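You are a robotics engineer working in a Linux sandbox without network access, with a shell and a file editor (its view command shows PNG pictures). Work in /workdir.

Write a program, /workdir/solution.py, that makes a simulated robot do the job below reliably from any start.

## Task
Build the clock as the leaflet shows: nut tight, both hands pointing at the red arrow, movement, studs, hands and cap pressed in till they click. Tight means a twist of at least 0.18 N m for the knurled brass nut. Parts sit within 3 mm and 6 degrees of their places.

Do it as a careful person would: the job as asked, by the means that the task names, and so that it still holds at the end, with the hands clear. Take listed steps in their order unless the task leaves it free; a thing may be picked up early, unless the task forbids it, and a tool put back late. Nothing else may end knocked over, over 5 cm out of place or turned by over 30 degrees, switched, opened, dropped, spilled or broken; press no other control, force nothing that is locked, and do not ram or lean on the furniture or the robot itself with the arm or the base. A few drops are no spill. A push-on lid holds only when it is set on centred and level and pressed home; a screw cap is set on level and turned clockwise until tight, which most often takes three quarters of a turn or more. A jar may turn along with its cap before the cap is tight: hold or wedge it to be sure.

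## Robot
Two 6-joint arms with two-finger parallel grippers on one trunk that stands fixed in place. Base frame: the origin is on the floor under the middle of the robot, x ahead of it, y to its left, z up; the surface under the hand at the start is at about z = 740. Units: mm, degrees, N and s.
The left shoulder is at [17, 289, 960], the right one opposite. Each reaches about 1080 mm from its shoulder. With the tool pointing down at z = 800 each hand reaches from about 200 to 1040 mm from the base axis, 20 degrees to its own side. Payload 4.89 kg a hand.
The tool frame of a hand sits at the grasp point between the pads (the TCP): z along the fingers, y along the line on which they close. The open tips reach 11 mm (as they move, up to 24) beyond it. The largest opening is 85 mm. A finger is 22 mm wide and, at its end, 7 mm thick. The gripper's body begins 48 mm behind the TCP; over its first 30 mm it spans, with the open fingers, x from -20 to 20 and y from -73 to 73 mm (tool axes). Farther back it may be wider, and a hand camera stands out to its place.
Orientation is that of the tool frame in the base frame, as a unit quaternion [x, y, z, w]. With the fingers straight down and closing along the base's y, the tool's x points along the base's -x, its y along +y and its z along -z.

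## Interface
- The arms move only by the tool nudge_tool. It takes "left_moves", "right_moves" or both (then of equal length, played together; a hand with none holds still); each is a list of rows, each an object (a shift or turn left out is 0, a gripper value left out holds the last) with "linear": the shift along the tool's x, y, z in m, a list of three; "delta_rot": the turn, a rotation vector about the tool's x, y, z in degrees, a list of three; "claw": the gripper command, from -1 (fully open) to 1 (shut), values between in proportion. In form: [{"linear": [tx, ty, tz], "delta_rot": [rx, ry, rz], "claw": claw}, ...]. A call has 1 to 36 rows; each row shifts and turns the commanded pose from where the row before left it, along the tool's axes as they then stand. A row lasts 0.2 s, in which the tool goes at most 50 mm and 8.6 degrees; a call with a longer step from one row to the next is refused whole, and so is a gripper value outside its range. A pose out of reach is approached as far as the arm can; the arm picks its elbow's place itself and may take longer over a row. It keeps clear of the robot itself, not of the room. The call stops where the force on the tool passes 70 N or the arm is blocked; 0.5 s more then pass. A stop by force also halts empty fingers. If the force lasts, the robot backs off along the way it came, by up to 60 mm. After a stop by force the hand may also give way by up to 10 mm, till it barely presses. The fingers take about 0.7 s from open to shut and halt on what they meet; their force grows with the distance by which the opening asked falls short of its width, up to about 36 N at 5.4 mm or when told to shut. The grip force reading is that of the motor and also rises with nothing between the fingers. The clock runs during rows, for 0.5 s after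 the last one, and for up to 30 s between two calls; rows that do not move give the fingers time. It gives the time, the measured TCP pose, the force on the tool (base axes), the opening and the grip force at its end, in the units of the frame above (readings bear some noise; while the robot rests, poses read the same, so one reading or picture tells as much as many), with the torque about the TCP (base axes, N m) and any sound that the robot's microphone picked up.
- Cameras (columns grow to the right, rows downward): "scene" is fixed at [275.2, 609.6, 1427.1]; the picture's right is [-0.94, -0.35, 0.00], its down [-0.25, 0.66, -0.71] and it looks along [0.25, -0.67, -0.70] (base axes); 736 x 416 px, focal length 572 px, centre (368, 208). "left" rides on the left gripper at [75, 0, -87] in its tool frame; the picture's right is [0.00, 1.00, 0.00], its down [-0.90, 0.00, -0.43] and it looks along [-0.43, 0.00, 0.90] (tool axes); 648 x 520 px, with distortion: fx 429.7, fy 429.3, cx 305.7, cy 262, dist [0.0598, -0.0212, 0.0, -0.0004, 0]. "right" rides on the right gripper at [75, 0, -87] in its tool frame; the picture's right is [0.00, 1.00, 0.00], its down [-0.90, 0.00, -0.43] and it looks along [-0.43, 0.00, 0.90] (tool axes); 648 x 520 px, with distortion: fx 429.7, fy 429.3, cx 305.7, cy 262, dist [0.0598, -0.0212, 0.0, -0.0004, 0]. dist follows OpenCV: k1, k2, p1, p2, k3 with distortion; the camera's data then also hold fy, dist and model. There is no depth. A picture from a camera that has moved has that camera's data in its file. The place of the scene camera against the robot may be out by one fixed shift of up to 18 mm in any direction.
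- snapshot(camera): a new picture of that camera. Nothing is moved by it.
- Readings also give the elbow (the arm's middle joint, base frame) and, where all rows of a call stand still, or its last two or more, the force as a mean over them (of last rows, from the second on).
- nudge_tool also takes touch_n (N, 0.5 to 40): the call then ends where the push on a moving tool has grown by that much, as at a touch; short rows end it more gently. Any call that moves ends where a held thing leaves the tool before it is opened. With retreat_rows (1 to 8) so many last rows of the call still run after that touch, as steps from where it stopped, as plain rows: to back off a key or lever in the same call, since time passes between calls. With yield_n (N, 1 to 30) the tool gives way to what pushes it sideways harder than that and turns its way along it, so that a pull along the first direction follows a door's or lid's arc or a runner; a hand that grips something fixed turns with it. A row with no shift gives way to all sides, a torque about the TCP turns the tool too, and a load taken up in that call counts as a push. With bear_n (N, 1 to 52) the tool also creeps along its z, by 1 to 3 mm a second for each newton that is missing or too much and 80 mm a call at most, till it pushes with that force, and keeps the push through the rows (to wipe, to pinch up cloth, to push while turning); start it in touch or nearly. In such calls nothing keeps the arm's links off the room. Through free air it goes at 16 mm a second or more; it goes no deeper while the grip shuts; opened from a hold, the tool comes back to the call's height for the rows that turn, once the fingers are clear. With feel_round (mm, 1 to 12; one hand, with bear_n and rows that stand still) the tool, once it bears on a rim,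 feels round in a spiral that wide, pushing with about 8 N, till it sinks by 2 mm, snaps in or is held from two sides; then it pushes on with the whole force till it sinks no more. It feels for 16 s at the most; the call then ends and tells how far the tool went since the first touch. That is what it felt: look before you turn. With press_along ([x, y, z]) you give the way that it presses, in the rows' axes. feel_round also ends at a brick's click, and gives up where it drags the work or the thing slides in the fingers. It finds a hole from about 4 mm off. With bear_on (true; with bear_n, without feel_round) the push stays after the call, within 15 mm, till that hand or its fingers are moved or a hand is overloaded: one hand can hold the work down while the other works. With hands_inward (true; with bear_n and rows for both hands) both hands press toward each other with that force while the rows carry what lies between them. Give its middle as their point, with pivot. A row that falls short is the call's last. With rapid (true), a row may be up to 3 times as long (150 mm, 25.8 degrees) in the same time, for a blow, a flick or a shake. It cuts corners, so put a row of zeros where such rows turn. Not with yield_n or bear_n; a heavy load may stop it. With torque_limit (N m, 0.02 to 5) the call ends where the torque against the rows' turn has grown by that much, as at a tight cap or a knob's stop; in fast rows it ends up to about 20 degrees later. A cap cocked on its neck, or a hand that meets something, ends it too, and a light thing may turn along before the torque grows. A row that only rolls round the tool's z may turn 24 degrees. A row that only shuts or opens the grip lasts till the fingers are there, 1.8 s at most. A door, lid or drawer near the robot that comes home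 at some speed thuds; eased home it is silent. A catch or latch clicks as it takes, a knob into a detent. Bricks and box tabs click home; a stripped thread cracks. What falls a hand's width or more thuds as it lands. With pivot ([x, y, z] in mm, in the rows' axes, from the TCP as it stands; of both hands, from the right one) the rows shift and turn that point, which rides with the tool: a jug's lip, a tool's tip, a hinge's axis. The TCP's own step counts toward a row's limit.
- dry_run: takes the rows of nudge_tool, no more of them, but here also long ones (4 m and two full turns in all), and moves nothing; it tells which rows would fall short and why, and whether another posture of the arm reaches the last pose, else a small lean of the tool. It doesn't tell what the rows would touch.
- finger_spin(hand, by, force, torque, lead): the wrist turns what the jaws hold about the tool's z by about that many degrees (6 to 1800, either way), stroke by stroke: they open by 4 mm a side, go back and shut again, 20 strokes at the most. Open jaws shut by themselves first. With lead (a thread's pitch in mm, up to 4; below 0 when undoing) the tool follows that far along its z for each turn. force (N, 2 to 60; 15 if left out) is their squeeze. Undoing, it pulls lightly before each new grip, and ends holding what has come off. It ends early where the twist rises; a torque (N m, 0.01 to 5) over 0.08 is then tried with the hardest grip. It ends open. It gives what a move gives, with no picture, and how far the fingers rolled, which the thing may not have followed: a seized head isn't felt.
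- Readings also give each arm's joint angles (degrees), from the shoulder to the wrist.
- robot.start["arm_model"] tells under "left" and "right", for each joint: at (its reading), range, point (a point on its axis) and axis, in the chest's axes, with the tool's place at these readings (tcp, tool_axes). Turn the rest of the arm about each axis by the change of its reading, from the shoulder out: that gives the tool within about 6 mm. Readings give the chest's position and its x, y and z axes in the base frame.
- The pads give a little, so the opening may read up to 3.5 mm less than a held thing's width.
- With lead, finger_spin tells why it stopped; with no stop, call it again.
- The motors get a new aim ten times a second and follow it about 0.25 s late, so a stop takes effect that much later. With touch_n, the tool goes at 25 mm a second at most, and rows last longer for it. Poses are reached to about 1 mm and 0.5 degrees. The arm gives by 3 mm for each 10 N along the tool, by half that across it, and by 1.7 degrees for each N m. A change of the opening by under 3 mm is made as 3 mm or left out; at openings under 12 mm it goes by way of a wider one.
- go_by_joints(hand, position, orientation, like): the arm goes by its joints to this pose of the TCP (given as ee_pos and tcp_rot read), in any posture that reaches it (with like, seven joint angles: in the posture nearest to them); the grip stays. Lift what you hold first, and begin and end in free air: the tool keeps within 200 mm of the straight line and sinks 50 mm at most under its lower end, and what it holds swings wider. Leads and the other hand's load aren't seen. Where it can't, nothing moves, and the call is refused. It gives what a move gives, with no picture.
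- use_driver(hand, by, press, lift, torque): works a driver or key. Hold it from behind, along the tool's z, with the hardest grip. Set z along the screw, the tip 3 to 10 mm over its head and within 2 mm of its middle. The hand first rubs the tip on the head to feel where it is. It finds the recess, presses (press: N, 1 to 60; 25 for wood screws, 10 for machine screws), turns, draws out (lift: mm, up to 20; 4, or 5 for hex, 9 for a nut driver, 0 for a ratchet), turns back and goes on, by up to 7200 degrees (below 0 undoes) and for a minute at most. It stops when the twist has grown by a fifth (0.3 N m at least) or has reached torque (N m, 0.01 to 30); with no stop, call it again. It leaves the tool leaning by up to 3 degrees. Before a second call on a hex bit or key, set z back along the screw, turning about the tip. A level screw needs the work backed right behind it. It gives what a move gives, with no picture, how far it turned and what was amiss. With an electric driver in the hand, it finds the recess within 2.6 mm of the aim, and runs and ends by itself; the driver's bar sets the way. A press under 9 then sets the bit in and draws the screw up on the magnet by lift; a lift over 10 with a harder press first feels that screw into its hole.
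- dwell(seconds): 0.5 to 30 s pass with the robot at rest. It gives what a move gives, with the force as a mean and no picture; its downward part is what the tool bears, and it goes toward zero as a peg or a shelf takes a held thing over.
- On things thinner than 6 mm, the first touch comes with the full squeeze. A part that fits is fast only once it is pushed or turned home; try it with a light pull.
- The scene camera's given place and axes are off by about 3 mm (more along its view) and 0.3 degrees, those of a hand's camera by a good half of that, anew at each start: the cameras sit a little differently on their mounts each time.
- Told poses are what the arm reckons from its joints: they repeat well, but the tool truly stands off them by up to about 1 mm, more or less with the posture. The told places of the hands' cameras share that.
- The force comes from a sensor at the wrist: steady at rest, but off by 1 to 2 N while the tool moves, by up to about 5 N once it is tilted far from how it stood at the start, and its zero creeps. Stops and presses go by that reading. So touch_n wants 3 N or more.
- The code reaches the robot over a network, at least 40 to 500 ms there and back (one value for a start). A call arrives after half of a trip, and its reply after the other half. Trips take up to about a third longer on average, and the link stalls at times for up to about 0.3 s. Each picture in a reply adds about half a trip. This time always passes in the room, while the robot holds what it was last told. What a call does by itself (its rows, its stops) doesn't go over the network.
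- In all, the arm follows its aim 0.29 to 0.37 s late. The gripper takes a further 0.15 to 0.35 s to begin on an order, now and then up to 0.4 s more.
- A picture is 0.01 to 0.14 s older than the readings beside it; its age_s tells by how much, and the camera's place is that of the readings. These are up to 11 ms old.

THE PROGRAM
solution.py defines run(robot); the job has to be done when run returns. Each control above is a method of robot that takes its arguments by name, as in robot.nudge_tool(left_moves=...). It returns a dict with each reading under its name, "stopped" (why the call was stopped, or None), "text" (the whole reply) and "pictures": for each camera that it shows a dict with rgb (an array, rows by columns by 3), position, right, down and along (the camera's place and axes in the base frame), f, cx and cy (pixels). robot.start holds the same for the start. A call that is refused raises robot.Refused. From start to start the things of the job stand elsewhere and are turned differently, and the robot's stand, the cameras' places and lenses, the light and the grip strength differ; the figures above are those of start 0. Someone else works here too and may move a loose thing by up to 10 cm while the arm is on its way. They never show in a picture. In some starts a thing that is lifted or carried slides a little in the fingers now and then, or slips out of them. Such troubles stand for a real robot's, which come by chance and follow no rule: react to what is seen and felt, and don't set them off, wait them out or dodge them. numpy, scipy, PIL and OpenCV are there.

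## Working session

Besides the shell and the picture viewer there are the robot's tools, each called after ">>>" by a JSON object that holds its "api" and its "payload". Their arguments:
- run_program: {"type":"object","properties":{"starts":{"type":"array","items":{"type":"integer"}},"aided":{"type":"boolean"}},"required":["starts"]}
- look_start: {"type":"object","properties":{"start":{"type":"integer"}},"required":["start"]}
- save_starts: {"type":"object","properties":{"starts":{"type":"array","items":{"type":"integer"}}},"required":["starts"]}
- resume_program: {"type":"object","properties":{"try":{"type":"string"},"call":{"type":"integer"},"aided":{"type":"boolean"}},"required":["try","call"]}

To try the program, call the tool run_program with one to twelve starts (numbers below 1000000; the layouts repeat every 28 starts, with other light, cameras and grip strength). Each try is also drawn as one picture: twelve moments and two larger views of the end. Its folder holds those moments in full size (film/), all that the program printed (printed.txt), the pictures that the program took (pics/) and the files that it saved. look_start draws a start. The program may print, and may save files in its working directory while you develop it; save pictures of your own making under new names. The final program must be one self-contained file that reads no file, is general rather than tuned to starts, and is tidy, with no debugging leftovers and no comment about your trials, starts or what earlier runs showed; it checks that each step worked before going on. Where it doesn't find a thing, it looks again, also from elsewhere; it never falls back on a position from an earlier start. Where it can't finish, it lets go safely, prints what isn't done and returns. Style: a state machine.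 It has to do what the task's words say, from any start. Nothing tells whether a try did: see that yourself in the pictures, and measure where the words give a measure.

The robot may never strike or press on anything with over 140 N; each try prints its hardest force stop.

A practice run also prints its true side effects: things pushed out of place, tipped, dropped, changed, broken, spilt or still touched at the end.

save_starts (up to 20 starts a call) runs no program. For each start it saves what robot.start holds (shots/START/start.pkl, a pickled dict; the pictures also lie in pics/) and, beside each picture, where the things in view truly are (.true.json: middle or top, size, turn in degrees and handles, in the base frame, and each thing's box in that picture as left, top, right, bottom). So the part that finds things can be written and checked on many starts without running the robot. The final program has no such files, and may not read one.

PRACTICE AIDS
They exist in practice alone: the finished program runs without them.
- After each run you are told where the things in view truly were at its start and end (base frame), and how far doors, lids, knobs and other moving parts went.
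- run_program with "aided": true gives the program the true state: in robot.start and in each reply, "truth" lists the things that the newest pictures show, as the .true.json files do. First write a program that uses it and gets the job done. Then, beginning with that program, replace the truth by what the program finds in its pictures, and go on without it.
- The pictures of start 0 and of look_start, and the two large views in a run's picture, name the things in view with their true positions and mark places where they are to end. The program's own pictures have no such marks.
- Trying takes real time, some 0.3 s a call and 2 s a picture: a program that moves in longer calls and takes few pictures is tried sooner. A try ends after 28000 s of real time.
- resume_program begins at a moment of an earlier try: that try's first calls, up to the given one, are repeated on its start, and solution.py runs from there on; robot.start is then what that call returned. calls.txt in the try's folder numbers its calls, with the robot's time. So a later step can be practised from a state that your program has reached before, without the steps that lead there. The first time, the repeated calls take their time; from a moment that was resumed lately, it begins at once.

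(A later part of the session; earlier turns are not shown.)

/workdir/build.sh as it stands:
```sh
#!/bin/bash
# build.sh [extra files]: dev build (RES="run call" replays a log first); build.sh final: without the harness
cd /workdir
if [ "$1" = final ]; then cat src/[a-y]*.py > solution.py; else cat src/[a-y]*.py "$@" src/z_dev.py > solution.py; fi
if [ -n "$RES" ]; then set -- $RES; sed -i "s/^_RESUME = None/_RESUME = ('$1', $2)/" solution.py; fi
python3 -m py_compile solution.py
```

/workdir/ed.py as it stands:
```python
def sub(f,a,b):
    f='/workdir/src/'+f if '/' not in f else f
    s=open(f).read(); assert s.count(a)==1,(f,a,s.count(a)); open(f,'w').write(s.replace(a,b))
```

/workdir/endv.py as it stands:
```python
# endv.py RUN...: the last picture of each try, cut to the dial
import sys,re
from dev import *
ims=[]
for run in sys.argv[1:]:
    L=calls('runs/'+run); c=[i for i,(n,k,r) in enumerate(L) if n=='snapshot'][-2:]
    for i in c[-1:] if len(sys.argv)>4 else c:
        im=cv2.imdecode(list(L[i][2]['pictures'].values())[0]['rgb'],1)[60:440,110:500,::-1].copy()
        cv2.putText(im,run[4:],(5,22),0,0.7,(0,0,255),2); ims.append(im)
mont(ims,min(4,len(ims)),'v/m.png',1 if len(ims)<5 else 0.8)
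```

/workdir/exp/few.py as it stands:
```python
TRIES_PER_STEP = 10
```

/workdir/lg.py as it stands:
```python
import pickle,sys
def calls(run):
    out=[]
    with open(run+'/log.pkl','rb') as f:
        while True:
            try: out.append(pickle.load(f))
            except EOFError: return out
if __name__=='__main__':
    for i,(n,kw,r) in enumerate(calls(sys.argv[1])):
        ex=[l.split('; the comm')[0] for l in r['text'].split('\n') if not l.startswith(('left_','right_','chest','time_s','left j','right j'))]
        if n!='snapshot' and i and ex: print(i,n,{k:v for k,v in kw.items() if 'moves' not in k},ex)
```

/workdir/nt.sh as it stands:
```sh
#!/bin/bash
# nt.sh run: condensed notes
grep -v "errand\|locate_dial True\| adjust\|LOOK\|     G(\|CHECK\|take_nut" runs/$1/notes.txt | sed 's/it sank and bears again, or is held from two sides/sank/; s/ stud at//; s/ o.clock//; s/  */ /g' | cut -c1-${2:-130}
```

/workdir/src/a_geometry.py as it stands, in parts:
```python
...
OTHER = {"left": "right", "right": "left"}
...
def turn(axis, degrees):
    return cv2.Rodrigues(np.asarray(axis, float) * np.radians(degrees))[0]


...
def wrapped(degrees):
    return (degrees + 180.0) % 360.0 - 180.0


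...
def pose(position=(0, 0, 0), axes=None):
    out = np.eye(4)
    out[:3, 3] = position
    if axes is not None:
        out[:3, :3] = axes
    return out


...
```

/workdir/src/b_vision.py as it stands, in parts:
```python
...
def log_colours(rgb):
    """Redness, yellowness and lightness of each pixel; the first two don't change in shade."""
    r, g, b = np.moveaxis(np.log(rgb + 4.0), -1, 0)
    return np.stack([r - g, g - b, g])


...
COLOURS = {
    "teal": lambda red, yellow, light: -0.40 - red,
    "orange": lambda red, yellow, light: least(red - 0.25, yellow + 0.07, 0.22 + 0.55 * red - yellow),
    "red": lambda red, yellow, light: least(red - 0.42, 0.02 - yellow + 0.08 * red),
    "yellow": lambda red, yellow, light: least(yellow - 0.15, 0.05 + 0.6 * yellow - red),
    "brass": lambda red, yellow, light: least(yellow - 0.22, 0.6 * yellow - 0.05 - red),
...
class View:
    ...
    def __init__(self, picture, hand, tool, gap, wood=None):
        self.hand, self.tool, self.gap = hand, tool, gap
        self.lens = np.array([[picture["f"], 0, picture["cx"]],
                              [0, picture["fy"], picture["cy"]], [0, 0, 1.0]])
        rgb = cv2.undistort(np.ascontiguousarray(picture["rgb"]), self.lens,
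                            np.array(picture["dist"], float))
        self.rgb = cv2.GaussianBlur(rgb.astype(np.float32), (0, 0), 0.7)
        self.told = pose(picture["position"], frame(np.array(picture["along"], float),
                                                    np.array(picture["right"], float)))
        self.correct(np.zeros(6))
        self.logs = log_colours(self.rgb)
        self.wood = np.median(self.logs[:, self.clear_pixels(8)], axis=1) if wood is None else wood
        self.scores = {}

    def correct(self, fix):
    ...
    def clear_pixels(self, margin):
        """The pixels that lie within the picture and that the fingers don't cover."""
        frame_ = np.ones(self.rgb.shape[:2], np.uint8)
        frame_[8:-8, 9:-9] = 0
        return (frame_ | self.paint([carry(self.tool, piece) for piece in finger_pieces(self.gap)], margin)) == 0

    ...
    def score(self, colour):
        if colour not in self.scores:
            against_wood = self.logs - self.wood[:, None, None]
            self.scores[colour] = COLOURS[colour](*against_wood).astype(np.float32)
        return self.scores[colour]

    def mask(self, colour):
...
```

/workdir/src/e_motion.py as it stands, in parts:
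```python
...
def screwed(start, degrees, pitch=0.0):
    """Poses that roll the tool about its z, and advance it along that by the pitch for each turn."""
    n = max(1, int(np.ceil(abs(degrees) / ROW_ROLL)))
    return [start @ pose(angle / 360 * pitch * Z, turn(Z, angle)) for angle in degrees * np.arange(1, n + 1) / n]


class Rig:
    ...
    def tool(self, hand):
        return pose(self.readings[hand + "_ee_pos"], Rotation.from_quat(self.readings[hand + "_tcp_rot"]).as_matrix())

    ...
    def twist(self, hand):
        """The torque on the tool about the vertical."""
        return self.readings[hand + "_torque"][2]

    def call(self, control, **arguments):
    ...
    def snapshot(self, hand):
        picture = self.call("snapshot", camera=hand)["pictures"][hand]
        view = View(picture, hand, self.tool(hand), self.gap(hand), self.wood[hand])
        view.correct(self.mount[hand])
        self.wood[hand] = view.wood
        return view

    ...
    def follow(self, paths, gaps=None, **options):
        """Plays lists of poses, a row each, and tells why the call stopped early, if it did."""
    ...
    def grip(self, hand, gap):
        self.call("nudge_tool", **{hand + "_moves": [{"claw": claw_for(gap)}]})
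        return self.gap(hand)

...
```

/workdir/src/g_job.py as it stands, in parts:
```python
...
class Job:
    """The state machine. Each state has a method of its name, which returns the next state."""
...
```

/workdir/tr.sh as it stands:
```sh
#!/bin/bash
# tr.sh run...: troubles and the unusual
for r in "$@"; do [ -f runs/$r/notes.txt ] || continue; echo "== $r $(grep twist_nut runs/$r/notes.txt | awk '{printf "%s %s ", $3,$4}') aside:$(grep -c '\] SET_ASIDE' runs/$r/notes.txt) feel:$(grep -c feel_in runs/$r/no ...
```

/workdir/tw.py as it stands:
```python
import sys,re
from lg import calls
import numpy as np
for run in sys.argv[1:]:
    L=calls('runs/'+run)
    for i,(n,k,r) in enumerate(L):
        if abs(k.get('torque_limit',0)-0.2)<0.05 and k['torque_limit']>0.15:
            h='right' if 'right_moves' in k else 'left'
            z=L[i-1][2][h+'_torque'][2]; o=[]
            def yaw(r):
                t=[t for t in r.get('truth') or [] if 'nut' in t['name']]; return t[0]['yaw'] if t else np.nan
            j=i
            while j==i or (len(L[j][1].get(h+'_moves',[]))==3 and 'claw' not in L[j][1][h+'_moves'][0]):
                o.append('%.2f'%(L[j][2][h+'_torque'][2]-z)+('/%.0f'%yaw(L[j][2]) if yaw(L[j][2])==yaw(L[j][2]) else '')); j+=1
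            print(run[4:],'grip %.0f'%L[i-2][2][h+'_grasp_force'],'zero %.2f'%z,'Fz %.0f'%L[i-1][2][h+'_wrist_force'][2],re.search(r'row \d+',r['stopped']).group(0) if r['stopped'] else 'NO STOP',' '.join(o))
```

>>> {"api": "run_program", "payload": {"starts": [33,38,42,45,47,48,49,50], "aided": true}}

```text
start 33: the program ran to its end; ended at 1239 s after 629 calls; force stops 0; side effects: none; picture: runs/030_start33/film.png
truly, at the start (base frame, mm): marbled clock dial middle [486.0, -8.0, 748.0], turned -84.0 degrees; yellow centre cover middle [761.0, 210.0, 745.0], turned -37.0 degrees; steel washer middle [751.0, -242.0, 758.0], turned -90.0 degrees; small orange stud middle [563.0, 272.0, 748.0], turned 64.0 degrees; large teal stud middle [528.0, 203.0, 750.0], turned 73.0 degrees; small orange stud middle [591.0, 138.0, 760.0], turned -90.0 degrees; small orange stud middle [686.0, 289.0, 748.0], turned -137.0 degrees; small orange stud middle [633.0, 180.0, 760.0], turned -90.0 degrees; large teal stud middle [798.0, 8.0, 750.0], turned -76.0 degrees; small orange stud middle [553.0, -161.0, 748.0], turned -100.0 degrees; small orange stud middle [556.0, -224.0, 748.0], turned 35.0 degrees; large teal stud middle [480.0, -176.0, 750.0], turned -74.0 degrees; large teal stud middle [691.0, -54.0, 750.0], turned -170.0 degrees; small orange stud middle [665.0, -217.0, 750.0], turned 111.0 degrees; small orange stud middle [671.0, -304.0, 750.0], turned -88.0 degrees; clock movement middle [633.0, 9.0, 758.0], turned 53.0 degrees
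truly, at the end (base frame, mm): marbled clock dial middle [485.0, -6.0, 748.0], turned -85.0 degrees; yellow centre cover middle [485.0, -6.0, 762.0], turned -62.0 degrees; small orange stud middle [415.0, 27.0, 758.0], turned 132.0 degrees; large teal stud middle [492.0, -82.0, 758.0], turned 48.0 degrees; small orange stud middle [555.0, -38.0, 758.0], turned -116.0 degrees; small orange stud middle [422.0, -50.0, 758.0], turned 69.0 degrees; small orange stud middle [529.0, -69.0, 758.0], turned -70.0 degrees; large teal stud middle [478.0, 71.0, 758.0], turned -86.0 degrees; small orange stud middle [441.0, 57.0, 758.0], turned -128.0 degrees; small orange stud middle [517.0, 64.0, 758.0], turned -102.0 degrees; large teal stud middle [562.0, 1.0, 758.0], turned -68.0 degrees; large teal stud middle [408.0, -12.0, 758.0], turned -168.0 degrees; small orange stud middle [548.0, 39.0, 758.0], turned 23.0 degrees; small orange stud middle [453.0, -75.0, 758.0], turned 123.0 degrees; clock movement middle [485.0, -6.0, 773.0], turned -85.0 degrees; knurled brass nut middle [485.0, -6.0, 774.0], turned -167.0 degrees
real time 3485 s, cpu 343 s

start 38: the program ran to its end; ended at 1143 s after 572 calls; force stops 0; side effects: none; picture: runs/030_start38/film.png
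truly, at the start (base frame, mm): marbled clock dial middle [605.0, 33.0, 748.0], turned -92.0 degrees; yellow centre cover middle [755.0, 88.0, 745.0], turned 177.0 degrees; steel washer middle [722.0, -243.0, 758.0], turned -100.0 degrees; small orange stud middle [487.0, 324.0, 748.0], turned -130.0 degrees; large teal stud middle [397.0, 175.0, 750.0], turned 134.0 degrees; small orange stud middle [454.0, 190.0, 748.0], turned -43.0 degrees; small orange stud middle [629.0, 295.0, 748.0], turned -50.0 degrees; small orange stud middle [583.0, 230.0, 760.0], turned -90.0 degrees; large teal stud middle [583.0, 188.0, 760.0], turned -90.0 degrees; small orange stud middle [492.0, -99.0, 748.0], turned 102.0 degrees; small orange stud middle [485.0, -142.0, 750.0], turned 153.0 degrees; large teal stud middle [453.0, -104.0, 750.0], turned -37.0 degrees; large teal stud middle [583.0, -93.0, 750.0], turned 6.0 degrees; small orange stud middle [613.0, -180.0, 748.0], turned -165.0 degrees; small orange stud middle [613.0, -261.0, 748.0], turned -14.0 degrees; clock movement middle [679.0, 178.0, 758.0], turned 139.0 degrees
truly, at the end (base frame, mm): marbled clock dial middle [605.0, 34.0, 748.0], turned -92.0 degrees; yellow centre cover middle [605.0, 35.0, 762.0], turned 173.0 degrees; small orange stud middle [540.0, 76.0, 758.0], turned 124.0 degrees; large teal stud middle [609.0, 111.0, 758.0], turned 131.0 degrees; small orange stud middle [564.0, -31.0, 758.0], turned 112.0 degrees; small orange stud middle [647.0, 99.0, 758.0], turned 105.0 degrees; small orange stud middle [670.0, -7.0, 758.0], turned -138.0 degrees; large teal stud middle [602.0, -43.0, 758.0], turned -93.0 degrees; small orange stud middle [641.0, -34.0, 758.0], turned 114.0 degrees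; small orange stud middle [537.0, -1.0, 758.0], turned 39.0 degrees; large teal stud middle [528.0, 38.0, 758.0], turned -40.0 degrees; large teal stud middle [682.0, 31.0, 758.0], turned -25.0 degrees; small orange stud middle [674.0, 70.0, 758.0], turned 66.0 degrees; small orange stud middle [570.0, 103.0, 758.0], turned 127.0 degrees; knurled brass nut middle [605.0, 34.0, 774.0], turned -48.0 degrees; short hour hand middle [624.0, 33.0, 782.0], turned -93.0 degrees
real time 3489 s, cpu 316 s

start 42: the program ran to its end; ended at 934 s after 488 calls; force stops 0; side effects: none; picture: runs/030_start42/film.png
truly, at the start (base frame, mm): marbled clock dial middle [705.0, 39.0, 748.0], turned -171.0 degrees; yellow centre cover middle [815.0, 272.0, 745.0], turned -115.0 degrees; steel washer middle [727.0, -260.0, 758.0], turned -99.0 degrees; small orange stud middle [592.0, 328.0, 748.0], turned -150.0 degrees; large teal stud middle [496.0, 191.0, 750.0], turned -105.0 degrees; small orange stud middle [499.0, 150.0, 748.0], turned 17.0 degrees; small orange stud middle [668.0, 268.0, 748.0], turned 1.0 degrees; small orange stud middle [633.0, 230.0, 760.0], turned -90.0 degrees; large teal stud middle [633.0, 188.0, 760.0], turned -90.0 degrees; small orange stud middle [602.0, -145.0, 760.0], turned -89.0 degrees; small orange stud middle [499.0, -191.0, 748.0], turned -164.0 degrees; large teal stud middle [493.0, -136.0, 750.0], turned -21.0 degrees; large teal stud middle [644.0, -144.0, 760.0], turned -89.0 degrees; small orange stud middle [644.0, -186.0, 760.0], turned -89.0 degrees; small orange stud middle [645.0, -228.0, 760.0], turned -89.0 degrees; clock movement middle [706.0, 211.0, 758.0], turned -155.0 degrees
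truly, at the end (base frame, mm): marbled clock dial middle [704.0, 40.0, 748.0], turned -171.0 degrees; yellow centre cover middle [704.0, 39.0, 762.0], turned -121.0 degrees; small orange stud middle [764.0, 88.0, 758.0], turned 67.0 degrees; large teal stud middle [692.0, 116.0, 758.0], turned -97.0 degrees; small orange stud middle [732.0, 111.0, 758.0], turned 94.0 degrees; small orange stud middle [753.0, -20.0, 758.0], turned 89.0 degrees; small orange stud middle [677.0, -32.0, 758.0], turned -96.0 degrees; large teal stud middle [716.0, -37.0, 758.0], turned -96.0 degrees; small orange stud middle [644.0, -9.0, 758.0], turned -140.0 degrees; small orange stud middle [776.0, 12.0, 758.0], turned 128.0 degrees; large teal stud middle [780.0, 52.0, 758.0], turned -26.0 degrees; large teal stud middle [628.0, 27.0, 758.0], turned -80.0 degrees; small orange stud middle [632.0, 67.0, 758.0], turned -65.0 degrees; small orange stud middle [656.0, 99.0, 758.0], turned -80.0 degrees; knurled brass nut middle [704.0, 40.0, 774.0], turned 103.0 degrees; short hour hand middle [707.0, 21.0, 782.0], turned -171.0 degrees
real time 3108 s, cpu 317 s

start 45: the program ran to its end; ended at 1175 s after 526 calls; force stops 0; side effects: none; picture: runs/030_start45/film.png
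truly, at the start (base frame, mm): marbled clock dial middle [765.0, -34.0, 748.0], turned -177.0 degrees; yellow centre cover middle [542.0, 20.0, 745.0], turned 84.0 degrees; steel washer middle [827.0, -311.0, 758.0], turned -73.0 degrees; small orange stud middle [634.0, 231.0, 760.0], turned -91.0 degrees; large teal stud middle [475.0, 123.0, 750.0], turned -136.0 degrees; small orange stud middle [606.0, 115.0, 748.0], turned 150.0 degrees; small orange stud middle [676.0, 231.0, 760.0], turned -91.0 degrees; small orange stud middle [710.0, 210.0, 748.0], turned 41.0 degrees; large teal stud middle [675.0, 147.0, 760.0], turned -91.0 degrees; small orange stud middle [490.0, -64.0, 748.0], turned -65.0 degrees; small orange stud middle [570.0, -247.0, 748.0], turned 65.0 degrees; large teal stud middle [647.0, -184.0, 750.0], turned -58.0 degrees; large teal stud middle [565.0, -72.0, 760.0], turned -87.0 degrees; small orange stud middle [602.0, -117.0, 748.0], turned -99.0 degrees; small orange stud middle [569.0, -156.0, 760.0], turned -87.0 degrees; clock movement middle [741.0, 123.0, 758.0], turned 72.0 degrees
truly, at the end (base frame, mm): marbled clock dial middle [763.0, -32.0, 748.0], turned -177.0 degrees; yellow centre cover middle [763.0, -32.0, 762.0], turned 86.0 degrees; small orange stud middle [695.0, 3.0, 758.0], turned -134.0 degrees; large teal stud middle [840.0, -28.0, 758.0], turned -133.0 degrees; small orange stud middle [828.0, 10.0, 758.0], turned 68.0 degrees; small orange stud middle [698.0, -74.0, 758.0], turned -104.0 degrees; small orange stud middle [831.0, -67.0, 758.0], turned 102.0 degrees; large teal stud middle [686.0, -36.0, 758.0], turned -104.0 degrees; small orange stud middle [805.0, -97.0, 758.0], turned -114.0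 degrees; small orange stud middle [798.0, 37.0, 758.0], turned -104.0 degrees; large teal stud middle [767.0, -109.0, 758.0], turned -56.0 degrees; large teal stud middle [759.0, 45.0, 758.0], turned -84.0 degrees; small orange stud middle [721.0, 33.0, 758.0], turned -116.0 degrees; small orange stud middle [728.0, -100.0, 758.0], turned -84.0 degrees; clock movement middle [763.0, -32.0, 773.0], turned -177.0 degrees; knurled brass nut middle [763.0, -32.0, 774.0], turned 128.0 degrees
real time 3374 s, cpu 302 s

start 47: the simulator could not run this start; take another

start 48: the program ran to its end; ended at 1105 s after 569 calls; force stops 0; side effects: none; picture: runs/030_start48/film.png
truly, at the start (base frame, mm): marbled clock dial middle [794.0, 26.0, 748.0], turned 81.0 degrees; yellow centre cover middle [692.0, 359.0, 745.0], turned 111.0 degrees; steel washer middle [835.0, -233.0, 758.0], turned -99.0 degrees; small orange stud middle [653.0, 322.0, 748.0], turned -103.0 degrees; large teal stud middle [552.0, 267.0, 750.0], turned -87.0 degrees; small orange stud middle [640.0, 207.0, 748.0], turned -99.0 degrees; small orange stud middle [752.0, 312.0, 748.0], turned -85.0 degrees; small orange stud middle [732.0, 223.0, 760.0], turned -88.0 degrees; large teal stud middle [733.0, 181.0, 760.0], turned -88.0 degrees; small orange stud middle [618.0, -112.0, 748.0], turned -148.0 degrees; small orange stud middle [653.0, -155.0, 750.0], turned 12.0 degrees; large teal stud middle [615.0, -231.0, 750.0], turned -24.0 degrees; large teal stud middle [733.0, -128.0, 760.0], turned -90.0 degrees; small orange stud middle [733.0, -170.0, 760.0], turned -90.0 degrees; small orange stud middle [733.0, -212.0, 760.0], turned -90.0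 degrees; clock movement middle [840.0, 215.0, 758.0], turned 134.0 degrees
truly, at the end (base frame, mm): marbled clock dial middle [793.0, 25.0, 748.0], turned 81.0 degrees; yellow centre cover middle [793.0, 24.0, 762.0], turned 86.0 degrees; steel washer middle [792.0, 24.0, 769.0], turned -97.0 degrees; small orange stud middle [745.0, -36.0, 758.0], turned 95.0 degrees; large teal stud middle [869.0, 13.0, 758.0], turned -95.0 degrees; small orange stud middle [721.0, -4.0, 758.0], turned -180.0 degrees; small orange stud middle [821.0, -47.0, 758.0], turned 111.0 degrees; small orange stud middle [765.0, 96.0, 758.0], turned -98.0 degrees; large teal stud middle [804.0, 101.0, 758.0], turned -83.0 degrees; small orange stud middle [864.0, 53.0, 758.0], turned -123.0 degrees; small orange stud middle [853.0, -24.0, 758.0], turned 10.0 degrees; large teal stud middle [781.0, -52.0, 758.0], turned -136.0 degrees; large teal stud middle [716.0, 36.0, 758.0], turned -83.0 degrees; small orange stud middle [732.0, 73.0, 758.0], turned -83.0 degrees; small orange stud middle [841.0, 85.0, 758.0], turned -82.0 degrees; knurled brass nut middle [793.0, 25.0, 774.0], turned 2.0 degrees
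real time 3427 s, cpu 342 s

start 49: the program ran to its end; ended at 1258 s after 585 calls; force stops 0; side effects: none; picture: runs/030_start49/film.png
truly, at the start (base frame, mm): marbled clock dial middle [722.0, 22.0, 748.0], turned -102.0 degrees; yellow centre cover middle [515.0, 97.0, 745.0], turned -20.0 degrees; steel washer middle [754.0, -235.0, 758.0], turned -93.0 degrees; small orange stud middle [530.0, 322.0, 748.0], turned -172.0 degrees; large teal stud middle [579.0, 220.0, 760.0], turned -91.0 degrees; small orange stud middle [524.0, 159.0, 748.0], turned -42.0 degrees; small orange stud middle [648.0, 309.0, 748.0], turned -6.0 degrees; small orange stud middle [621.0, 219.0, 760.0], turned -91.0 degrees; large teal stud middle [683.0, 183.0, 750.0], turned -118.0 degrees; small orange stud middle [507.0, -75.0, 748.0], turned -95.0 degrees; small orange stud middle [501.0, -153.0, 750.0], turned 145.0 degrees; large teal stud middle [530.0, -275.0, 750.0], turned 172.0 degrees; large teal stud middle [653.0, -162.0, 760.0], turned -93.0 degrees; small orange stud middle [650.0, -204.0, 760.0], turned -93.0 degrees; small orange stud middle [636.0, -291.0, 750.0], turned -51.0 degrees; clock movement middle [793.0, 232.0, 758.0], turned 25.0 degrees
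truly, at the end (base frame, mm): marbled clock dial middle [718.0, 20.0, 748.0], turned -102.0 degrees; yellow centre cover middle [718.0, 20.0, 762.0], turned -18.0 degrees; steel washer middle [718.0, 21.0, 769.0], turned -76.0 degrees; small orange stud middle [770.0, 77.0, 758.0], turned 80.0 degrees; large teal stud middle [702.0, -55.0, 758.0], turned -103.0 degrees; small orange stud middle [645.0, -3.0, 758.0], turned 154.0 degrees; small orange stud middle [695.0, 93.0, 758.0], turned 121.0 degrees; small orange stud middle [775.0, -32.0, 758.0], turned -65.0 degrees; large teal stud middle [734.0, 95.0, 758.0], turned -45.0 degrees; small orange stud middle [666.0, -37.0, 758.0], turned -92.0 degrees; small orange stud middle [661.0, 72.0, 758.0], turned 82.0 degrees; large teal stud middle [643.0, 36.0, 758.0], turned -170.0 degrees; large teal stud middle [793.0, 4.0, 758.0], turned -80.0 degrees; small orange stud middle [742.0, -53.0, 758.0], turned -91.0 degrees; small orange stud middle [791.0, 44.0, 758.0], turned -81.0 degrees; knurled brass nut middle [718.0, 20.0, 774.0], turned 149.0 degrees
real time 3534 s, cpu 322 s

start 50: the program ran to its end; ended at 1086 s after 557 calls; force stops 0; side effects: none; picture: runs/030_start50/film.png
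truly, at the start (base frame, mm): marbled clock dial middle [692.0, 15.0, 748.0], turned -86.0 degrees; yellow centre cover middle [538.0, 205.0, 745.0], turned -159.0 degrees; steel washer middle [764.0, -259.0, 758.0], turned -85.0 degrees; small orange stud middle [615.0, 313.0, 748.0], turned -147.0 degrees; large teal stud middle [627.0, 203.0, 760.0], turned -79.0 degrees; small orange stud middle [541.0, 137.0, 748.0], turned -116.0 degrees; small orange stud middle [660.0, 253.0, 760.0], turned -79.0 degrees; small orange stud middle [704.0, 235.0, 747.0], turned 21.0 degrees; large teal stud middle [676.0, 170.0, 760.0], turned -79.0 degrees; small orange stud middle [538.0, -99.0, 748.0], turned 164.0 degrees; small orange stud middle [558.0, -157.0, 748.0], turned -4.0 degrees; large teal stud middle [591.0, -212.0, 760.0], turned -90.0 degrees; large teal stud middle [672.0, -120.0, 750.0], turned -94.0 degrees; small orange stud middle [633.0, -170.0, 760.0], turned -90.0 degrees; small orange stud middle [674.0, -234.0, 750.0], turned 69.0 degrees; clock movement middle [777.0, 246.0, 758.0], turned -85.0 degrees
truly, at the end (base frame, mm): marbled clock dial middle [692.0, 15.0, 748.0], turned -86.0 degrees; yellow centre cover middle [691.0, 15.0, 762.0], turned -172.0 degrees; small orange stud middle [649.0, 79.0, 758.0], turned 124.0 degrees; large teal stud middle [697.0, -62.0, 758.0], turned -90.0 degrees; small orange stud middle [628.0, -28.0, 758.0], turned 125.0 degrees; small orange stud middle [735.0, -49.0, 758.0], turned -75.0 degrees; small orange stud middle [726.0, 84.0, 758.0], turned -16.0 degrees; large teal stud middle [769.0, 20.0, 758.0], turned -90.0 degrees; small orange stud middle [658.0, -54.0, 758.0], turned -128.0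 degrees; small orange stud middle [756.0, 58.0, 758.0], turned -123.0 degrees; large teal stud middle [615.0, 10.0, 758.0], turned -86.0 degrees; large teal stud middle [687.0, 92.0, 758.0], turned 51.0 degrees; small orange stud middle [761.0, -19.0, 758.0], turned -70.0 degrees; small orange stud middle [623.0, 49.0, 758.0], turned 85.0 degrees; knurled brass nut middle [692.0, 15.0, 774.0], turned -30.0 degrees; short hour hand middle [711.0, 16.0, 782.0], turned -85.0 degrees
real time 3342 s, cpu 312 s
```

```bash
cd /workdir; R="030_start33 030_start38 030_start42 030_start45 030_start48 030_start49 030_start50"; ./tr.sh $R; python3 tw.py $R | cut -c1-200; ls -la runs/030_start47; tail -5 runs/030_start47/notes.txt; python3 endv.py $R
```

```text
== 030_start33 True 0.27  aside:5 feel:6 -0.6 -0.1   0
[279] orange 4: a move was stopped: stopped in row 9 (right hand): the held thing left the tool
[440] orange 10: it slipped out of the fingers
[526] orange 11: a move was stopped: stopped in row 4 (right hand): the held thing left the tool
[628] The clock is built.
== 030_start38 True 0.20  aside:2 feel:5 0.6 0.4  [516] PRESS hour hand t102; 0
[342] orange 7: the fingers closed to 0 mm, not to 16 mm
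[571] The clock is built.
== 030_start42 True 0.33  aside:1 feel:1 -1.5 -0.1   0
[487] The clock is built.
== 030_start45 True 0.20  aside:3 feel:5 -1.6 -0.4   0
[525] The clock is built.
== 030_start48 True 0.21  aside:2 feel:6 -0.5 -0.2   0
[202] teal 6: the teal stud has been moved
[370] orange 7: a hand didn't get to its place
[568] The clock is built.
== 030_start49 True 0.30  aside:0 feel:9 -0.7 -0.2   0
[387] orange 10: the orange stud has been moved
[506] cap: a move was stopped: stopped in row 9 (right hand): the held thing left the tool
[539] cap: it slipped out of the fingers
[584] The clock is built.
== 030_start50 True 0.17  aside:3 feel:2 0.9 0.5   0
[326] orange 5: the orange stud has been moved
[556] The clock is built.
start33 grip 33 zero 0.01 Fz 6 row 3 -0.29/-163 0.22/-163 0.22/-163 0.23/-164 0.20/-164 0.17/-164 0.17/-165 0.24/-165 0.23/-165 0.19/-166 0.19/-166
start38 grip 27 zero -0.01 Fz 6 row 11 -0.14 0.08 0.12 0.15 0.17 0.14 0.12 0.10 0.15 0.19 0.15
start42 grip 39 zero -0.02 Fz 6 row 3 -0.24 0.27 0.26 0.22 0.20 0.27 0.35
start45 grip 25 zero 0.01 Fz 6 row 10 -0.20 0.15 0.17 0.14 0.10 0.08 0.12 0.13 0.13 0.12 0.10
start48 grip 27 zero 0.05 Fz 6 row 5 -0.15 0.14 0.14 0.11 0.09 0.09 0.12 0.13 0.15 0.11 0.13
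start49 grip 43 zero 0.02 Fz 5 row 3 -0.17/158 0.22/155 0.24/151 0.28/149
start50 grip 28 zero 0.00 Fz 4 row 11 -0.12 0.20 0.18 0.19 0.17 0.14 0.17 0.20 0.19 0.17 0.12
total 36792
drwxr-xr-x  4 agent agent     4096 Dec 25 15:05 .
drwxr-xr-x 78 agent agent     4096 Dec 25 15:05 ..
drwxr-xr-x  2 agent agent    20480 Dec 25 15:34 .link
-rw-r--r--  1 agent agent 37511168 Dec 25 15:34 log.pkl
-rw-r--r--  1 agent agent      293 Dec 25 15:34 mount.pkl
-rw-r--r--  1 agent agent    10727 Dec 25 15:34 notes.txt
drwxr-xr-x  2 agent agent     4096 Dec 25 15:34 pics
-rw-r--r--  1 agent agent        0 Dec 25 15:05 printed.txt
-rw-r--r--  1 agent agent   105373 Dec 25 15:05 solution.py
[305]    locate_dial True [672.7  24.6 740.1] b-0.1 cpu5
[305]    fit_held moved [-0.4 -0.1 -0.5] turn 0.0 m0.03 err[ 0.4  0.1 -0.1] y-75 t2
[307]    touch 7N 7.1 stop
[308]    touch 14N 13.8 stop heard: snap
[310] CHECK orange stud at 4 o'clock t710
```

View /workdir/v/m.png

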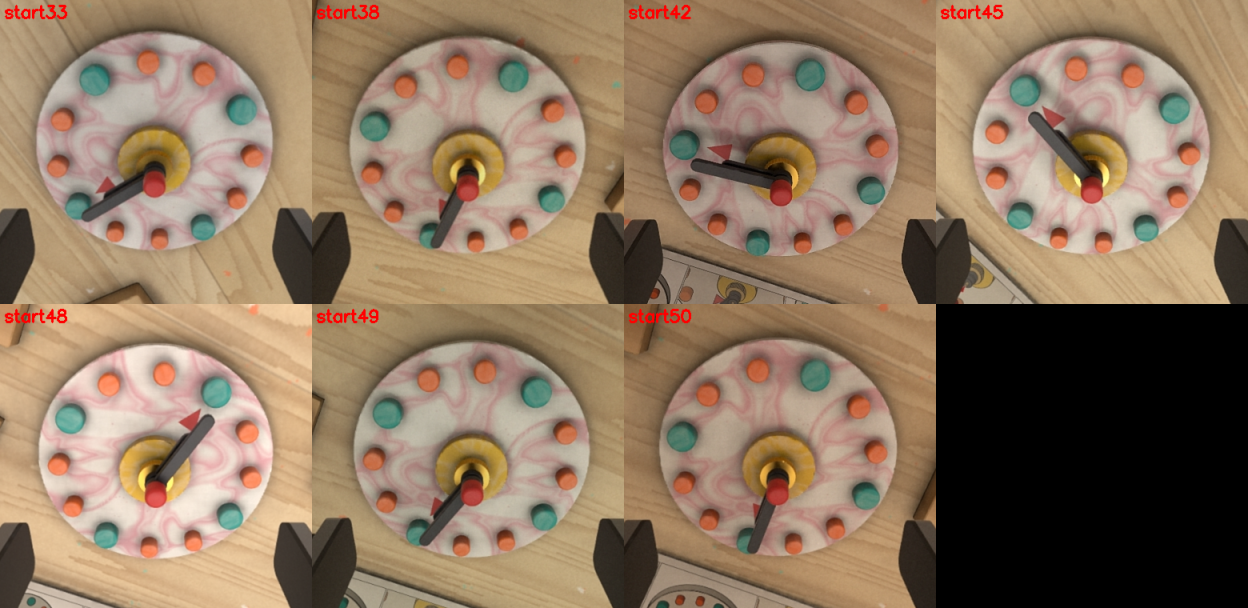

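```bash
cd /workdir; grep -h "twist_nut" runs/030_start45/notes.txt runs/030_start48/notes.txt; grep -h -B8 "twist_nut" runs/030_start45/notes.txt | cut -c1-100; cat > exp/nuty.py <<'E'


_twist = Job.twist_nut
def _nuty(self):
    _twist(self)
    hand, rig = self.hand, self.rig
    rig.snapshot(hand); rig.call('snapshot', camera='scene'); rig.snapshot(OTHER[hand])
    def yaw():
        t = {x['name'].split()[-1]: x['yaw'] for x in rig.readings['truth']}
        return wrapped(t.get('nut', np.nan) - t.get('dial', 0) - y0)
    y0 = 0; y0 = yaw()
    def steps(name, n, by, rows=3):
        o = []
        for _ in range(n):
            rig.follow({hand: screwed(rig.aim[hand], by) + [rig.aim[hand] @ pose(axes=turn(Z, by))] * (rows - 1)})
            o.append('%.1f:%.2f' % (-yaw(), rig.twist(hand) - zero))
        print(name, ' '.join(o), 'Fz %.0f' % rig.readings[hand + '_wrist_force'][2], 'z %.1f' % rig.tool(hand)[2, 3])
    rig.grip(hand, 38); rig.follow({hand: [rig.aim[hand]] * 3}); zero = rig.twist(hand); rig.grip(hand, 0)
    print('zero', y0, zero, [t['name'][-4:] for t in rig.readings['truth']])
    steps('out', 14, -6)
    steps('out', 2, -23)
    rig.grip(hand, 38); rig.follow({hand: [rig.aim[hand]] * 3}); zero = rig.twist(hand); rig.grip(hand, 0)
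    print('zero', zero)
    for _ in range(12):
        if -yaw() < -45: steps('skip', 1, 12)
    steps('in', 22, 3)
    raise SystemError('end')


Job.twist_nut = _nuty
E
```

```text
[152]    twist_nut True 0.20
[153]    twist_nut True 0.21
[127]    grip right 27.5 24N
[127]    take_nut left 2.5 ahead 326 z 797.4
[131]    grip right 28.1 25N
[131]    take_nut left 1.2 ahead 326 z 796.7
[135]    grip right 28.1 25N
[135]    take_nut left -0.2 ahead 326 z 795.2
[139]    grip right 27.5 25N
[139]    take_nut left 0.0 ahead 326 z 796.7
[152]    twist_nut True 0.20
```

```bash
cd /workdir; RES="030_start45 152" ./build.sh exp/trace.py exp/few.py exp/nuty.py
```

```text
(no output)
```

>>> {"api": "resume_program", "payload": {"try": "030_start45", "call": 152, "aided": true}}

```text
start 45: the program ran to its end; ended at 471 s after 52 calls; force stops 0; side effects: clock nut is still touched; picture: runs/031_start45/film.png
truly, at the start (base frame, mm): marbled clock dial middle [765.0, -34.0, 748.0], turned -177.0 degrees; yellow centre cover middle [542.0, 20.0, 745.0], turned 84.0 degrees; steel washer middle [827.0, -311.0, 758.0], turned -73.0 degrees; small orange stud middle [634.0, 231.0, 760.0], turned -91.0 degrees; large teal stud middle [475.0, 123.0, 750.0], turned -136.0 degrees; small orange stud middle [606.0, 115.0, 748.0], turned 150.0 degrees; small orange stud middle [676.0, 231.0, 760.0], turned -91.0 degrees; small orange stud middle [710.0, 210.0, 748.0], turned 41.0 degrees; large teal stud middle [675.0, 147.0, 760.0], turned -91.0 degrees; small orange stud middle [490.0, -64.0, 748.0], turned -65.0 degrees; small orange stud middle [570.0, -247.0, 748.0], turned 65.0 degrees; large teal stud middle [647.0, -184.0, 750.0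], turned -58.0 degrees; large teal stud middle [565.0, -72.0, 760.0], turned -87.0 degrees; small orange stud middle [602.0, -117.0, 748.0], turned -99.0 degrees; small orange stud middle [569.0, -156.0, 760.0], turned -87.0 degrees; clock movement middle [741.0, 123.0, 758.0], turned 72.0 degrees
truly, at the end (base frame, mm): marbled clock dial middle [764.0, -34.0, 748.0], turned -178.0 degrees; yellow centre cover middle [764.0, -35.0, 762.0], turned 84.0 degrees; small orange stud middle [634.0, 231.0, 760.0], turned -91.0 degrees; small orange stud middle [606.0, 115.0, 748.0], turned 150.0 degrees; large teal stud middle [675.0, 147.0, 760.0], turned -91.0 degrees; clock movement middle [764.0, -34.0, 773.0], turned -178.0 degrees; knurled brass nut middle [764.0, -34.0, 774.0], turned 129.0 degrees; clock leaflet middle [1003.0, -55.0, 873.0], turned -91.0 degrees; stud holder middle [654.0, 189.0, 749.0], turned -91.0 degrees; long white wall middle [624.0, 425.0, 774.0], turned -90.0 degrees; notched blue wall middle [672.0, 425.0, 774.0], turned -90.0 degrees; wall holder middle [696.0, 425.0, 750.0], turned -90.0 degrees; long white wall middle [720.0, 425.0, 774.0], turned -90.0 degrees; mould base plate middle [669.0, 610.0, 752.0], turned -90.0 degrees; notched blue wall middle [768.0, 425.0, 774.0], turned -90.0 degrees
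CRASH e "solution.py", line 1849, in tighten
    elif stiff and self.twist_nut():
                   ~~~~~~~~~~~~~~^^
  File "solution.py", line 2138, in _nuty
    raise SystemError('end')
SystemError: end

real time 314 s, cpu 41 s
```

```bash
cd /workdir; grep -E '^\[[0-9]*\] (zero|in|out|skip)' runs/031_start45/notes.txt | cut -c1-400
```

```text
[158] zero -54.0 0.0 ['dial', 'over', 'stud', 'stud', 'stud', 'ment', ' nut', 'flet', 'lder', 'wall', 'wall', 'lder', 'wall', 'late', 'wall']
[172] out -0.0:-0.14 -1.0:-0.17 -1.0:-0.18 -2.0:-0.12 -2.0:-0.12 -3.0:-0.17 -8.0:-0.12 -14.0:-0.08 -20.0:-0.05 -26.0:-0.03 -32.0:-0.05 -38.0:-0.04 -44.0:-0.05 -50.0:-0.04 Fz 1 z 797.7
[174] out -73.0:-0.03 -96.0:-0.04 Fz 4 z 797.2
[177] zero -0.01
[178] skip -84.0:0.02 Fz 0 z 796.4
[179] skip -72.0:0.02 Fz 0 z 796.4
[180] skip -60.0:0.02 Fz 0 z 796.3
[181] skip -48.0:0.00 Fz -0 z 796.3
[182] skip -36.0:0.03 Fz 1 z 796.2
[204] in -33.0:0.03 -30.0:0.05 -27.0:0.04 -24.0:0.04 -21.0:0.06 -18.0:0.08 -16.0:0.08 -13.0:0.09 -10.0:0.12 -9.0:0.13 -7.0:0.13 -6.0:0.17 -5.0:0.20 -4.0:0.19 -4.0:0.16 -3.0:0.14 -3.0:0.12 -3.0:0.14 -3.0:0.15 -2.0:0.20 -2.0:0.18 -1.0:0.18 Fz 0 z 796.2
```

```bash
cd /workdir; grep -B12 -A6 "didn't get to its place" runs/030_start48/notes.txt | cut -c1-200; cat cl.py; python3 cl.py 030_start48 364 372
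```

```text
[348] LOOK orange stud at 7 o'clock t725
[352]    look_closer oran([ 652.8 -154.9  752.7] t180 b0 m0.05) err[-0.2  0.1  0.7] y12 t180
[352]     G(right PASS_ON c15 open16 lean0 oran([ 652.8 -154.9  752.7] t180 b0 m0.05))
[352] PICK orange stud at 7 o'clock t733
[354]    adjust [ 0.  -0.1  0.2] m0.02
[356]    touch 5N 0.5 
[357]    grip right 6.0 25N
[358] HAND_OVER orange stud at 7 o'clock t742
[361]    fit_held moved [1.2 0.  0.1] turn 0.0 m0.03 err[ 0.6  1.1 -1.8] y90 t100
[362]    touch 6N -0.4 
[363]    grip left 15.2 26N
[367] SET_IN orange stud at 7 o'clock t761
[370] orange stud at 7 o'clock: a hand didn't get to its place
[370] RECOVER orange stud at 7 o'clock t765
[370] SET_ASIDE orange stud at 7 o'clock t765
[372]    touch 4N 4.7 stop
[374] SURVEY orange stud at 7 o'clock t776
[388]    take_stock dial [792.3  24.9 740.4] b171.5 racks 2 rest True n=7 ora(640,80,14 t0 m0.05) ora(752,309,8 t92 m0.09) ora(640,204,8 t92 m0.11) ora(653,319,8 t92 m0.13) cap(794,-319,7 t0 m0.08) ho
[388]    errand G(left SET_IN c0 open26 lean0 oran([640.   79.6 748. ] t0 b0 m0.05))
import sys,numpy as np
from lg import calls
from scipy.spatial.transform import Rotation as R
np.set_printoptions(precision=1,suppress=True,linewidth=200)
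run,a,b=sys.argv[1],int(sys.argv[2]),int(sys.argv[3]); hands=sys.argv[4:] or ['left','right']
for i,(n,kw,r) in enumerate(calls('runs/'+run)):
    if a<=i<=b and n!='snapshot':
        o={k:v for k,v in kw.items() if 'moves' not in k}
        for h in hands:
            if h+'_moves' in kw:
                rows=kw[h+'_moves']; s=sum(np.array(x.get('linear',[0,0,0])) for x in rows)*1000; t=sum(np.array(x.get('delta_rot',[0,0,0.])) for x in rows)
                print(i,h[0],len(rows),'sum',s,t,o,'->',np.array(r[h+'_ee_pos']),'rot',R.from_quat(r[h+'_tcp_rot']).as_euler('zyx',degrees=True),'F',np.array(r[h+'_wrist_force']),'g',r[h+'_finger_gap'],'q',np.array(r[h+'_joint angles'])[4:],str(r['stopped'])[:70])
364 r 1 sum [0 0 0] [0. 0. 0.] {} -> [496.6  20.1 921.7] rot [ 102.1   48.8 -106. ] F [ 0.   2.  -0.8] g 20.0 q [253.9  78.   -2.3] None
365 l 3 sum [  0.1   0.2 -40. ] [0. 0. 0.] {} -> [565.4  78.7 904. ] rot [-12.  -48.8  74.2] F [ 3.3 -0.1  3.2] g 15.2 q [14.6 46.4 80. ] None
366 l 1 sum [  0.   0. -45.] [0. 0. 0.] {} -> [599.3 107.2 895.6] rot [-12.  -48.8  74.2] F [ 3.6 -0.4  3. ] g 15.2 q [11.4 48.7 80.8] None
366 r 1 sum [  0.   0. -45.] [0. 0. 0.] {} -> [462.7  -8.4 929.6] rot [ 102.1   48.8 -106. ] F [ 0.1  0.9 -1.7] g 20.0 q [259.3  76.4  -2.6] None
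367 r 13 sum [  51.6 -382.5 -160.7] [25.  80.9 23.7] {} -> [ 429.7 -429.2 1000. ] rot [-179.9    0.3 -179.8] F [-1.   0.7  0.1] g 20.0 q [108.5  89.7 -22.8] None
368 l 16 sum [ 133.9 -187.   -85.1] [ 86.6 -63.4  39.2] {} -> [653.3  78.5 885.3] rot [ 27.9 -62.5 106.9] F [2.4 0.7 2.6] g 15.2 q [ 6.6 56.9 82.4] None
369 l 13 sum [  79.  -176.5  -56.5] [ 70.  -47.9  27.2] {} -> [654.2  78.  884.4] rot [ 29.4 -62.4 108.3] F [2.  0.3 2.7] g 15.2 q [ 8.2 56.9 82.5] None
370 l 13 sum [  78.4 -176.1  -55.7] [ 69.3 -47.6  27.1] {} -> [656.1  76.8 884.4] rot [ 32.5 -62.4 111.3] F [2.2 0.3 2.9] g 15.2 q [ 9.3 57.2 82.9] None
371 l 19 sum [-25.9 -16.8  55.8] [  8.7 -75.3 123.7] {} -> [639.   80.4 814.9] rot [-149.9   -0.1  179.9] F [-0.5  0.  -0.5] g 15.2 q [128.5  89.9 -11.3] None
372 l 12 sum [-1.2  0.2 46.5] [-0.1 -0.1 -0.1] {'touch_n': 4.0} -> [640.4  79.5 773.1] rot [-149.9   -0.2 -179.9] F [-0.5  0.3  0.4] g 15.2 q [133.1  89.9 -11.2] stopped in row 12 (left hand): the force on the tool changed by as muc
```

```bash
cd /workdir; ./nt.sh 030_start49 150 | tail -62; grep -B12 "closed to 0" runs/030_start38/notes.txt | cut -c1-160
```

```text
[479] PICK minute hand t1068
[483] touch 5N -0.3 
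[484] grip right 14.4 43N
[485] SET_IN minute hand t1079
[487] fit_held moved [-0.1 0. -0.2] turn 0.3 m0.04
[489] touch 7N 6.6 stop
[490] fit_held moved [0.1 0. 0.1] turn 0.4 m0.26
[491] touch 14N 15.0 stop
[492] touch 21N 18.3 stop heard: snap
[495] fit_seat minute hand m0.31 d0.2 turn -0.3
[499] look_closer cap([ 761. -342.2 740. ] t0 b0 m0.08)
[499] PICK cap t1103
[503] touch 5N -0.4 
[504] grip right 15.7 43N
[505] SET_IN cap t1113
[506] cap: a move was stopped: stopped in row 9 (right hand): the held thing left the tool
[506] RECOVER cap t1116
[506] SURVEY cap t1116
[520] take_stock dial [717.2 20.2 740.2] b-12.2 racks 2 rest True n=1 cap(839,-66,8 t90 m0.12)
[524] look_closer cap([842.1 -71.1 747.8] t90 b114 m0.06)
[524] PICK cap t1144
[528] touch 5N -0.4 
[529] grip right 15.7 43N
[530] HAND_OVER cap t1157
[533] fit_held moved [ 0.2 0.1 -1.3] turn 0.0 m0.13
[534] touch 6N 0.1 
[535] grip left 14.4 43N
[539] cap: it slipped out of the fingers
[539] RECOVER cap t1174
[539] SURVEY cap t1174
[553] take_stock dial [717.1 20.2 740.3] b-12.2 racks 2 rest True n=1 cap(495,-99,8 t90 m0.07)
[557] look_closer cap([ 498.4 -103.4 747.8] t90 b127 m0.13)
[557] PICK cap t1202
[561] touch 5N 0.1 
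[562] grip right 15.7 43N
[563] HAND_OVER cap t1213
[566] fit_held moved [ 0.2 0.2 -0.3] turn 0.0 m0.12
[567] touch 6N -0.2 
[568] grip left 14.4 42N
[572] SET_IN cap t1230
[574] fit_held moved [ 0.2 -0.2 0.3] turn 0.0 m0.06
[576] touch 7N 11.2 stop
[577] feel_in [-0.7, -0.1, -3.3] | snap | sank z828.1
[580] fit_seat cap m0.08 d0.1 turn 0.0
[580] INSPECT None t1243
[584] fit_seat teal 12 m0.23 d0.3 turn 0.0
[584] fit_seat teal 3 m0.08 d0.4 turn 0.0
[584] fit_seat teal 6 m0.14 d0.2 turn 0.0
[584] fit_seat teal 9 m0.11 d0.3 turn 0.0
[584] fit_seat orange 1 m0.06 d0.1 turn 0.0
[584] fit_seat orange 2 m0.06 d0.2 turn 0.0
[584] fit_seat orange 4 m0.04 d0.1 turn 0.0
[584] fit_seat orange 5 m0.05 d0.1 turn 0.0
[584] fit_seat orange 7 m0.06 d0.2 turn 0.0
[584] fit_seat orange 8 m0.06 d0.2 turn 0.0
[584] fit_seat orange 10 m0.08 d0.2 turn 0.0
[584] fit_seat orange 11 m0.09 d0.1 turn 0.0
[584] fit_seat cap m0.04 d0.2 turn 0.0
[584] fit_seat hour hand m0.35 d1.2 turn -0.7
[584] fit_seat minute hand m0.32 d0.4 turn -0.2
[584] FINISH None t1250
[584] The clock is built.
[330]    touch 14N 13.9 stop heard: snap
[332] CHECK orange stud at 5 o'clock t671
[333]    locate_dial True [605.   34.7 739.1] b-2.5
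[333]    fit_seat orange stud at 5 o'clock m0.05 d0.4 turn 0.0
[333]    errand G(right PASS_ON c34 open15 lean2 oran([ 611.1 -260.4  748.2] t92 b-14 m0.03))
[333] LOOK orange stud at 7 o'clock t671
[337]    look_closer oran([ 611.8 -259.7  748.2] t92 b-15 m0.07) err[ 1.3 -0.1 -0. ] y-14 t92
[337]     G(right SET_ASIDE c42 open26 lean0 oran([ 611.8 -259.7  748.2] t92 b-15 m0.07))
[337] PICK orange stud at 7 o'clock t680
[339]    adjust [-0.2 -0.1 -0.4] m0.03
[341]    touch 5N -0.5 
[342]    grip right 0.0 22N
[342] orange stud at 7 o'clock: the fingers closed to 0 mm, not to 16 mm
```

```bash
cd /workdir; cat rp.py; free -m; cat /sys/fs/cgroup/memory.max /sys/fs/cgroup/memory.events 2>/dev/null; dmesg 2>/dev/null | tail -3
```

```text
# rp.py run: replays a log offline through the present solution.py (dev build); notes go to /tmp/rp_RUN/notes.txt
import sys,os
run=sys.argv[1]; os.makedirs('/tmp/rp_'+run,exist_ok=True); src=open('/workdir/solution.py').read(); os.chdir('/tmp/rp_'+run)
src=src.replace('_RESUME = None','_RESUME = (%r, %s)'%(run,sys.argv[2] if len(sys.argv)>2 else 100000))
g={'__name__':'sol'}; import types; m=types.ModuleType('sol'); sys.modules['sol']=m; exec(compile(src,'solution.py','exec'),m.__dict__)
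class R:
    class Refused(Exception): pass
    start=None
m.run(R()); os.remove('log.pkl')
               total        used        free      shared  buff/cache   available
Mem:            3984         322        3594          13         293        3662
Swap:              0           0           0
```

```bash
cd /workdir; ./build.sh exp/trace.py exp/few.py; cat >> rp.py <<'E'
import resource; print('peak MB',resource.getrusage(resource.RUSAGE_SELF).ru_maxrss/1024)
E
time python3 rp.py 030_start33 300 2>&1 | tail -2
```

```text
real time 82 s, cpu 84 s
peak MB 565.85546875
real	1m23.686s
user	1m18.272s
sys	0m5.673s
```

```bash
cd /workdir; cp /tmp/rp_030_start33/notes.txt /tmp/n0.txt; python3 - <<'E'
from ed import sub
sub('b_vision.py','''        self.logs = log_colours(self.rgb)
        self.wood = np.median(self.logs[:, self.clear_pixels(8)], axis=1) if wood is None else wood
        self.scores = {}
''','''        self.wood = np.median(log_colours(self.rgb[self.clear_pixels(8)]), axis=1) if wood is None else wood
        self.last_score = {}
''')
sub('b_vision.py','''        if colour not in self.scores:
            against_wood = self.logs - self.wood[:, None, None]
            self.scores[colour] = COLOURS[colour](*against_wood).astype(np.float32)
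        return self.scores[colour]
''','''        if colour not in self.last_score:
            against_wood = log_colours(self.rgb) - self.wood[:, None, None]
            self.last_score = {colour: COLOURS[colour](*against_wood).astype(np.float32)}
        return self.last_score[colour]
''')
E
./build.sh exp/trace.py exp/few.py; python3 rp.py 030_start33 300 2>&1 | tail -2; diff <(sed 's/ cpu[0-9]*//' /tmp/n0.txt) <(sed 's/ cpu[0-9]*//' /tmp/rp_030_start33/notes.txt) | head -5
```

```text
real time 84 s, cpu 86 s
peak MB 270.09765625
208c208
<   File "solution.py", line 2164, in run
---
>   File "solution.py", line 2163, in run
211c211
```

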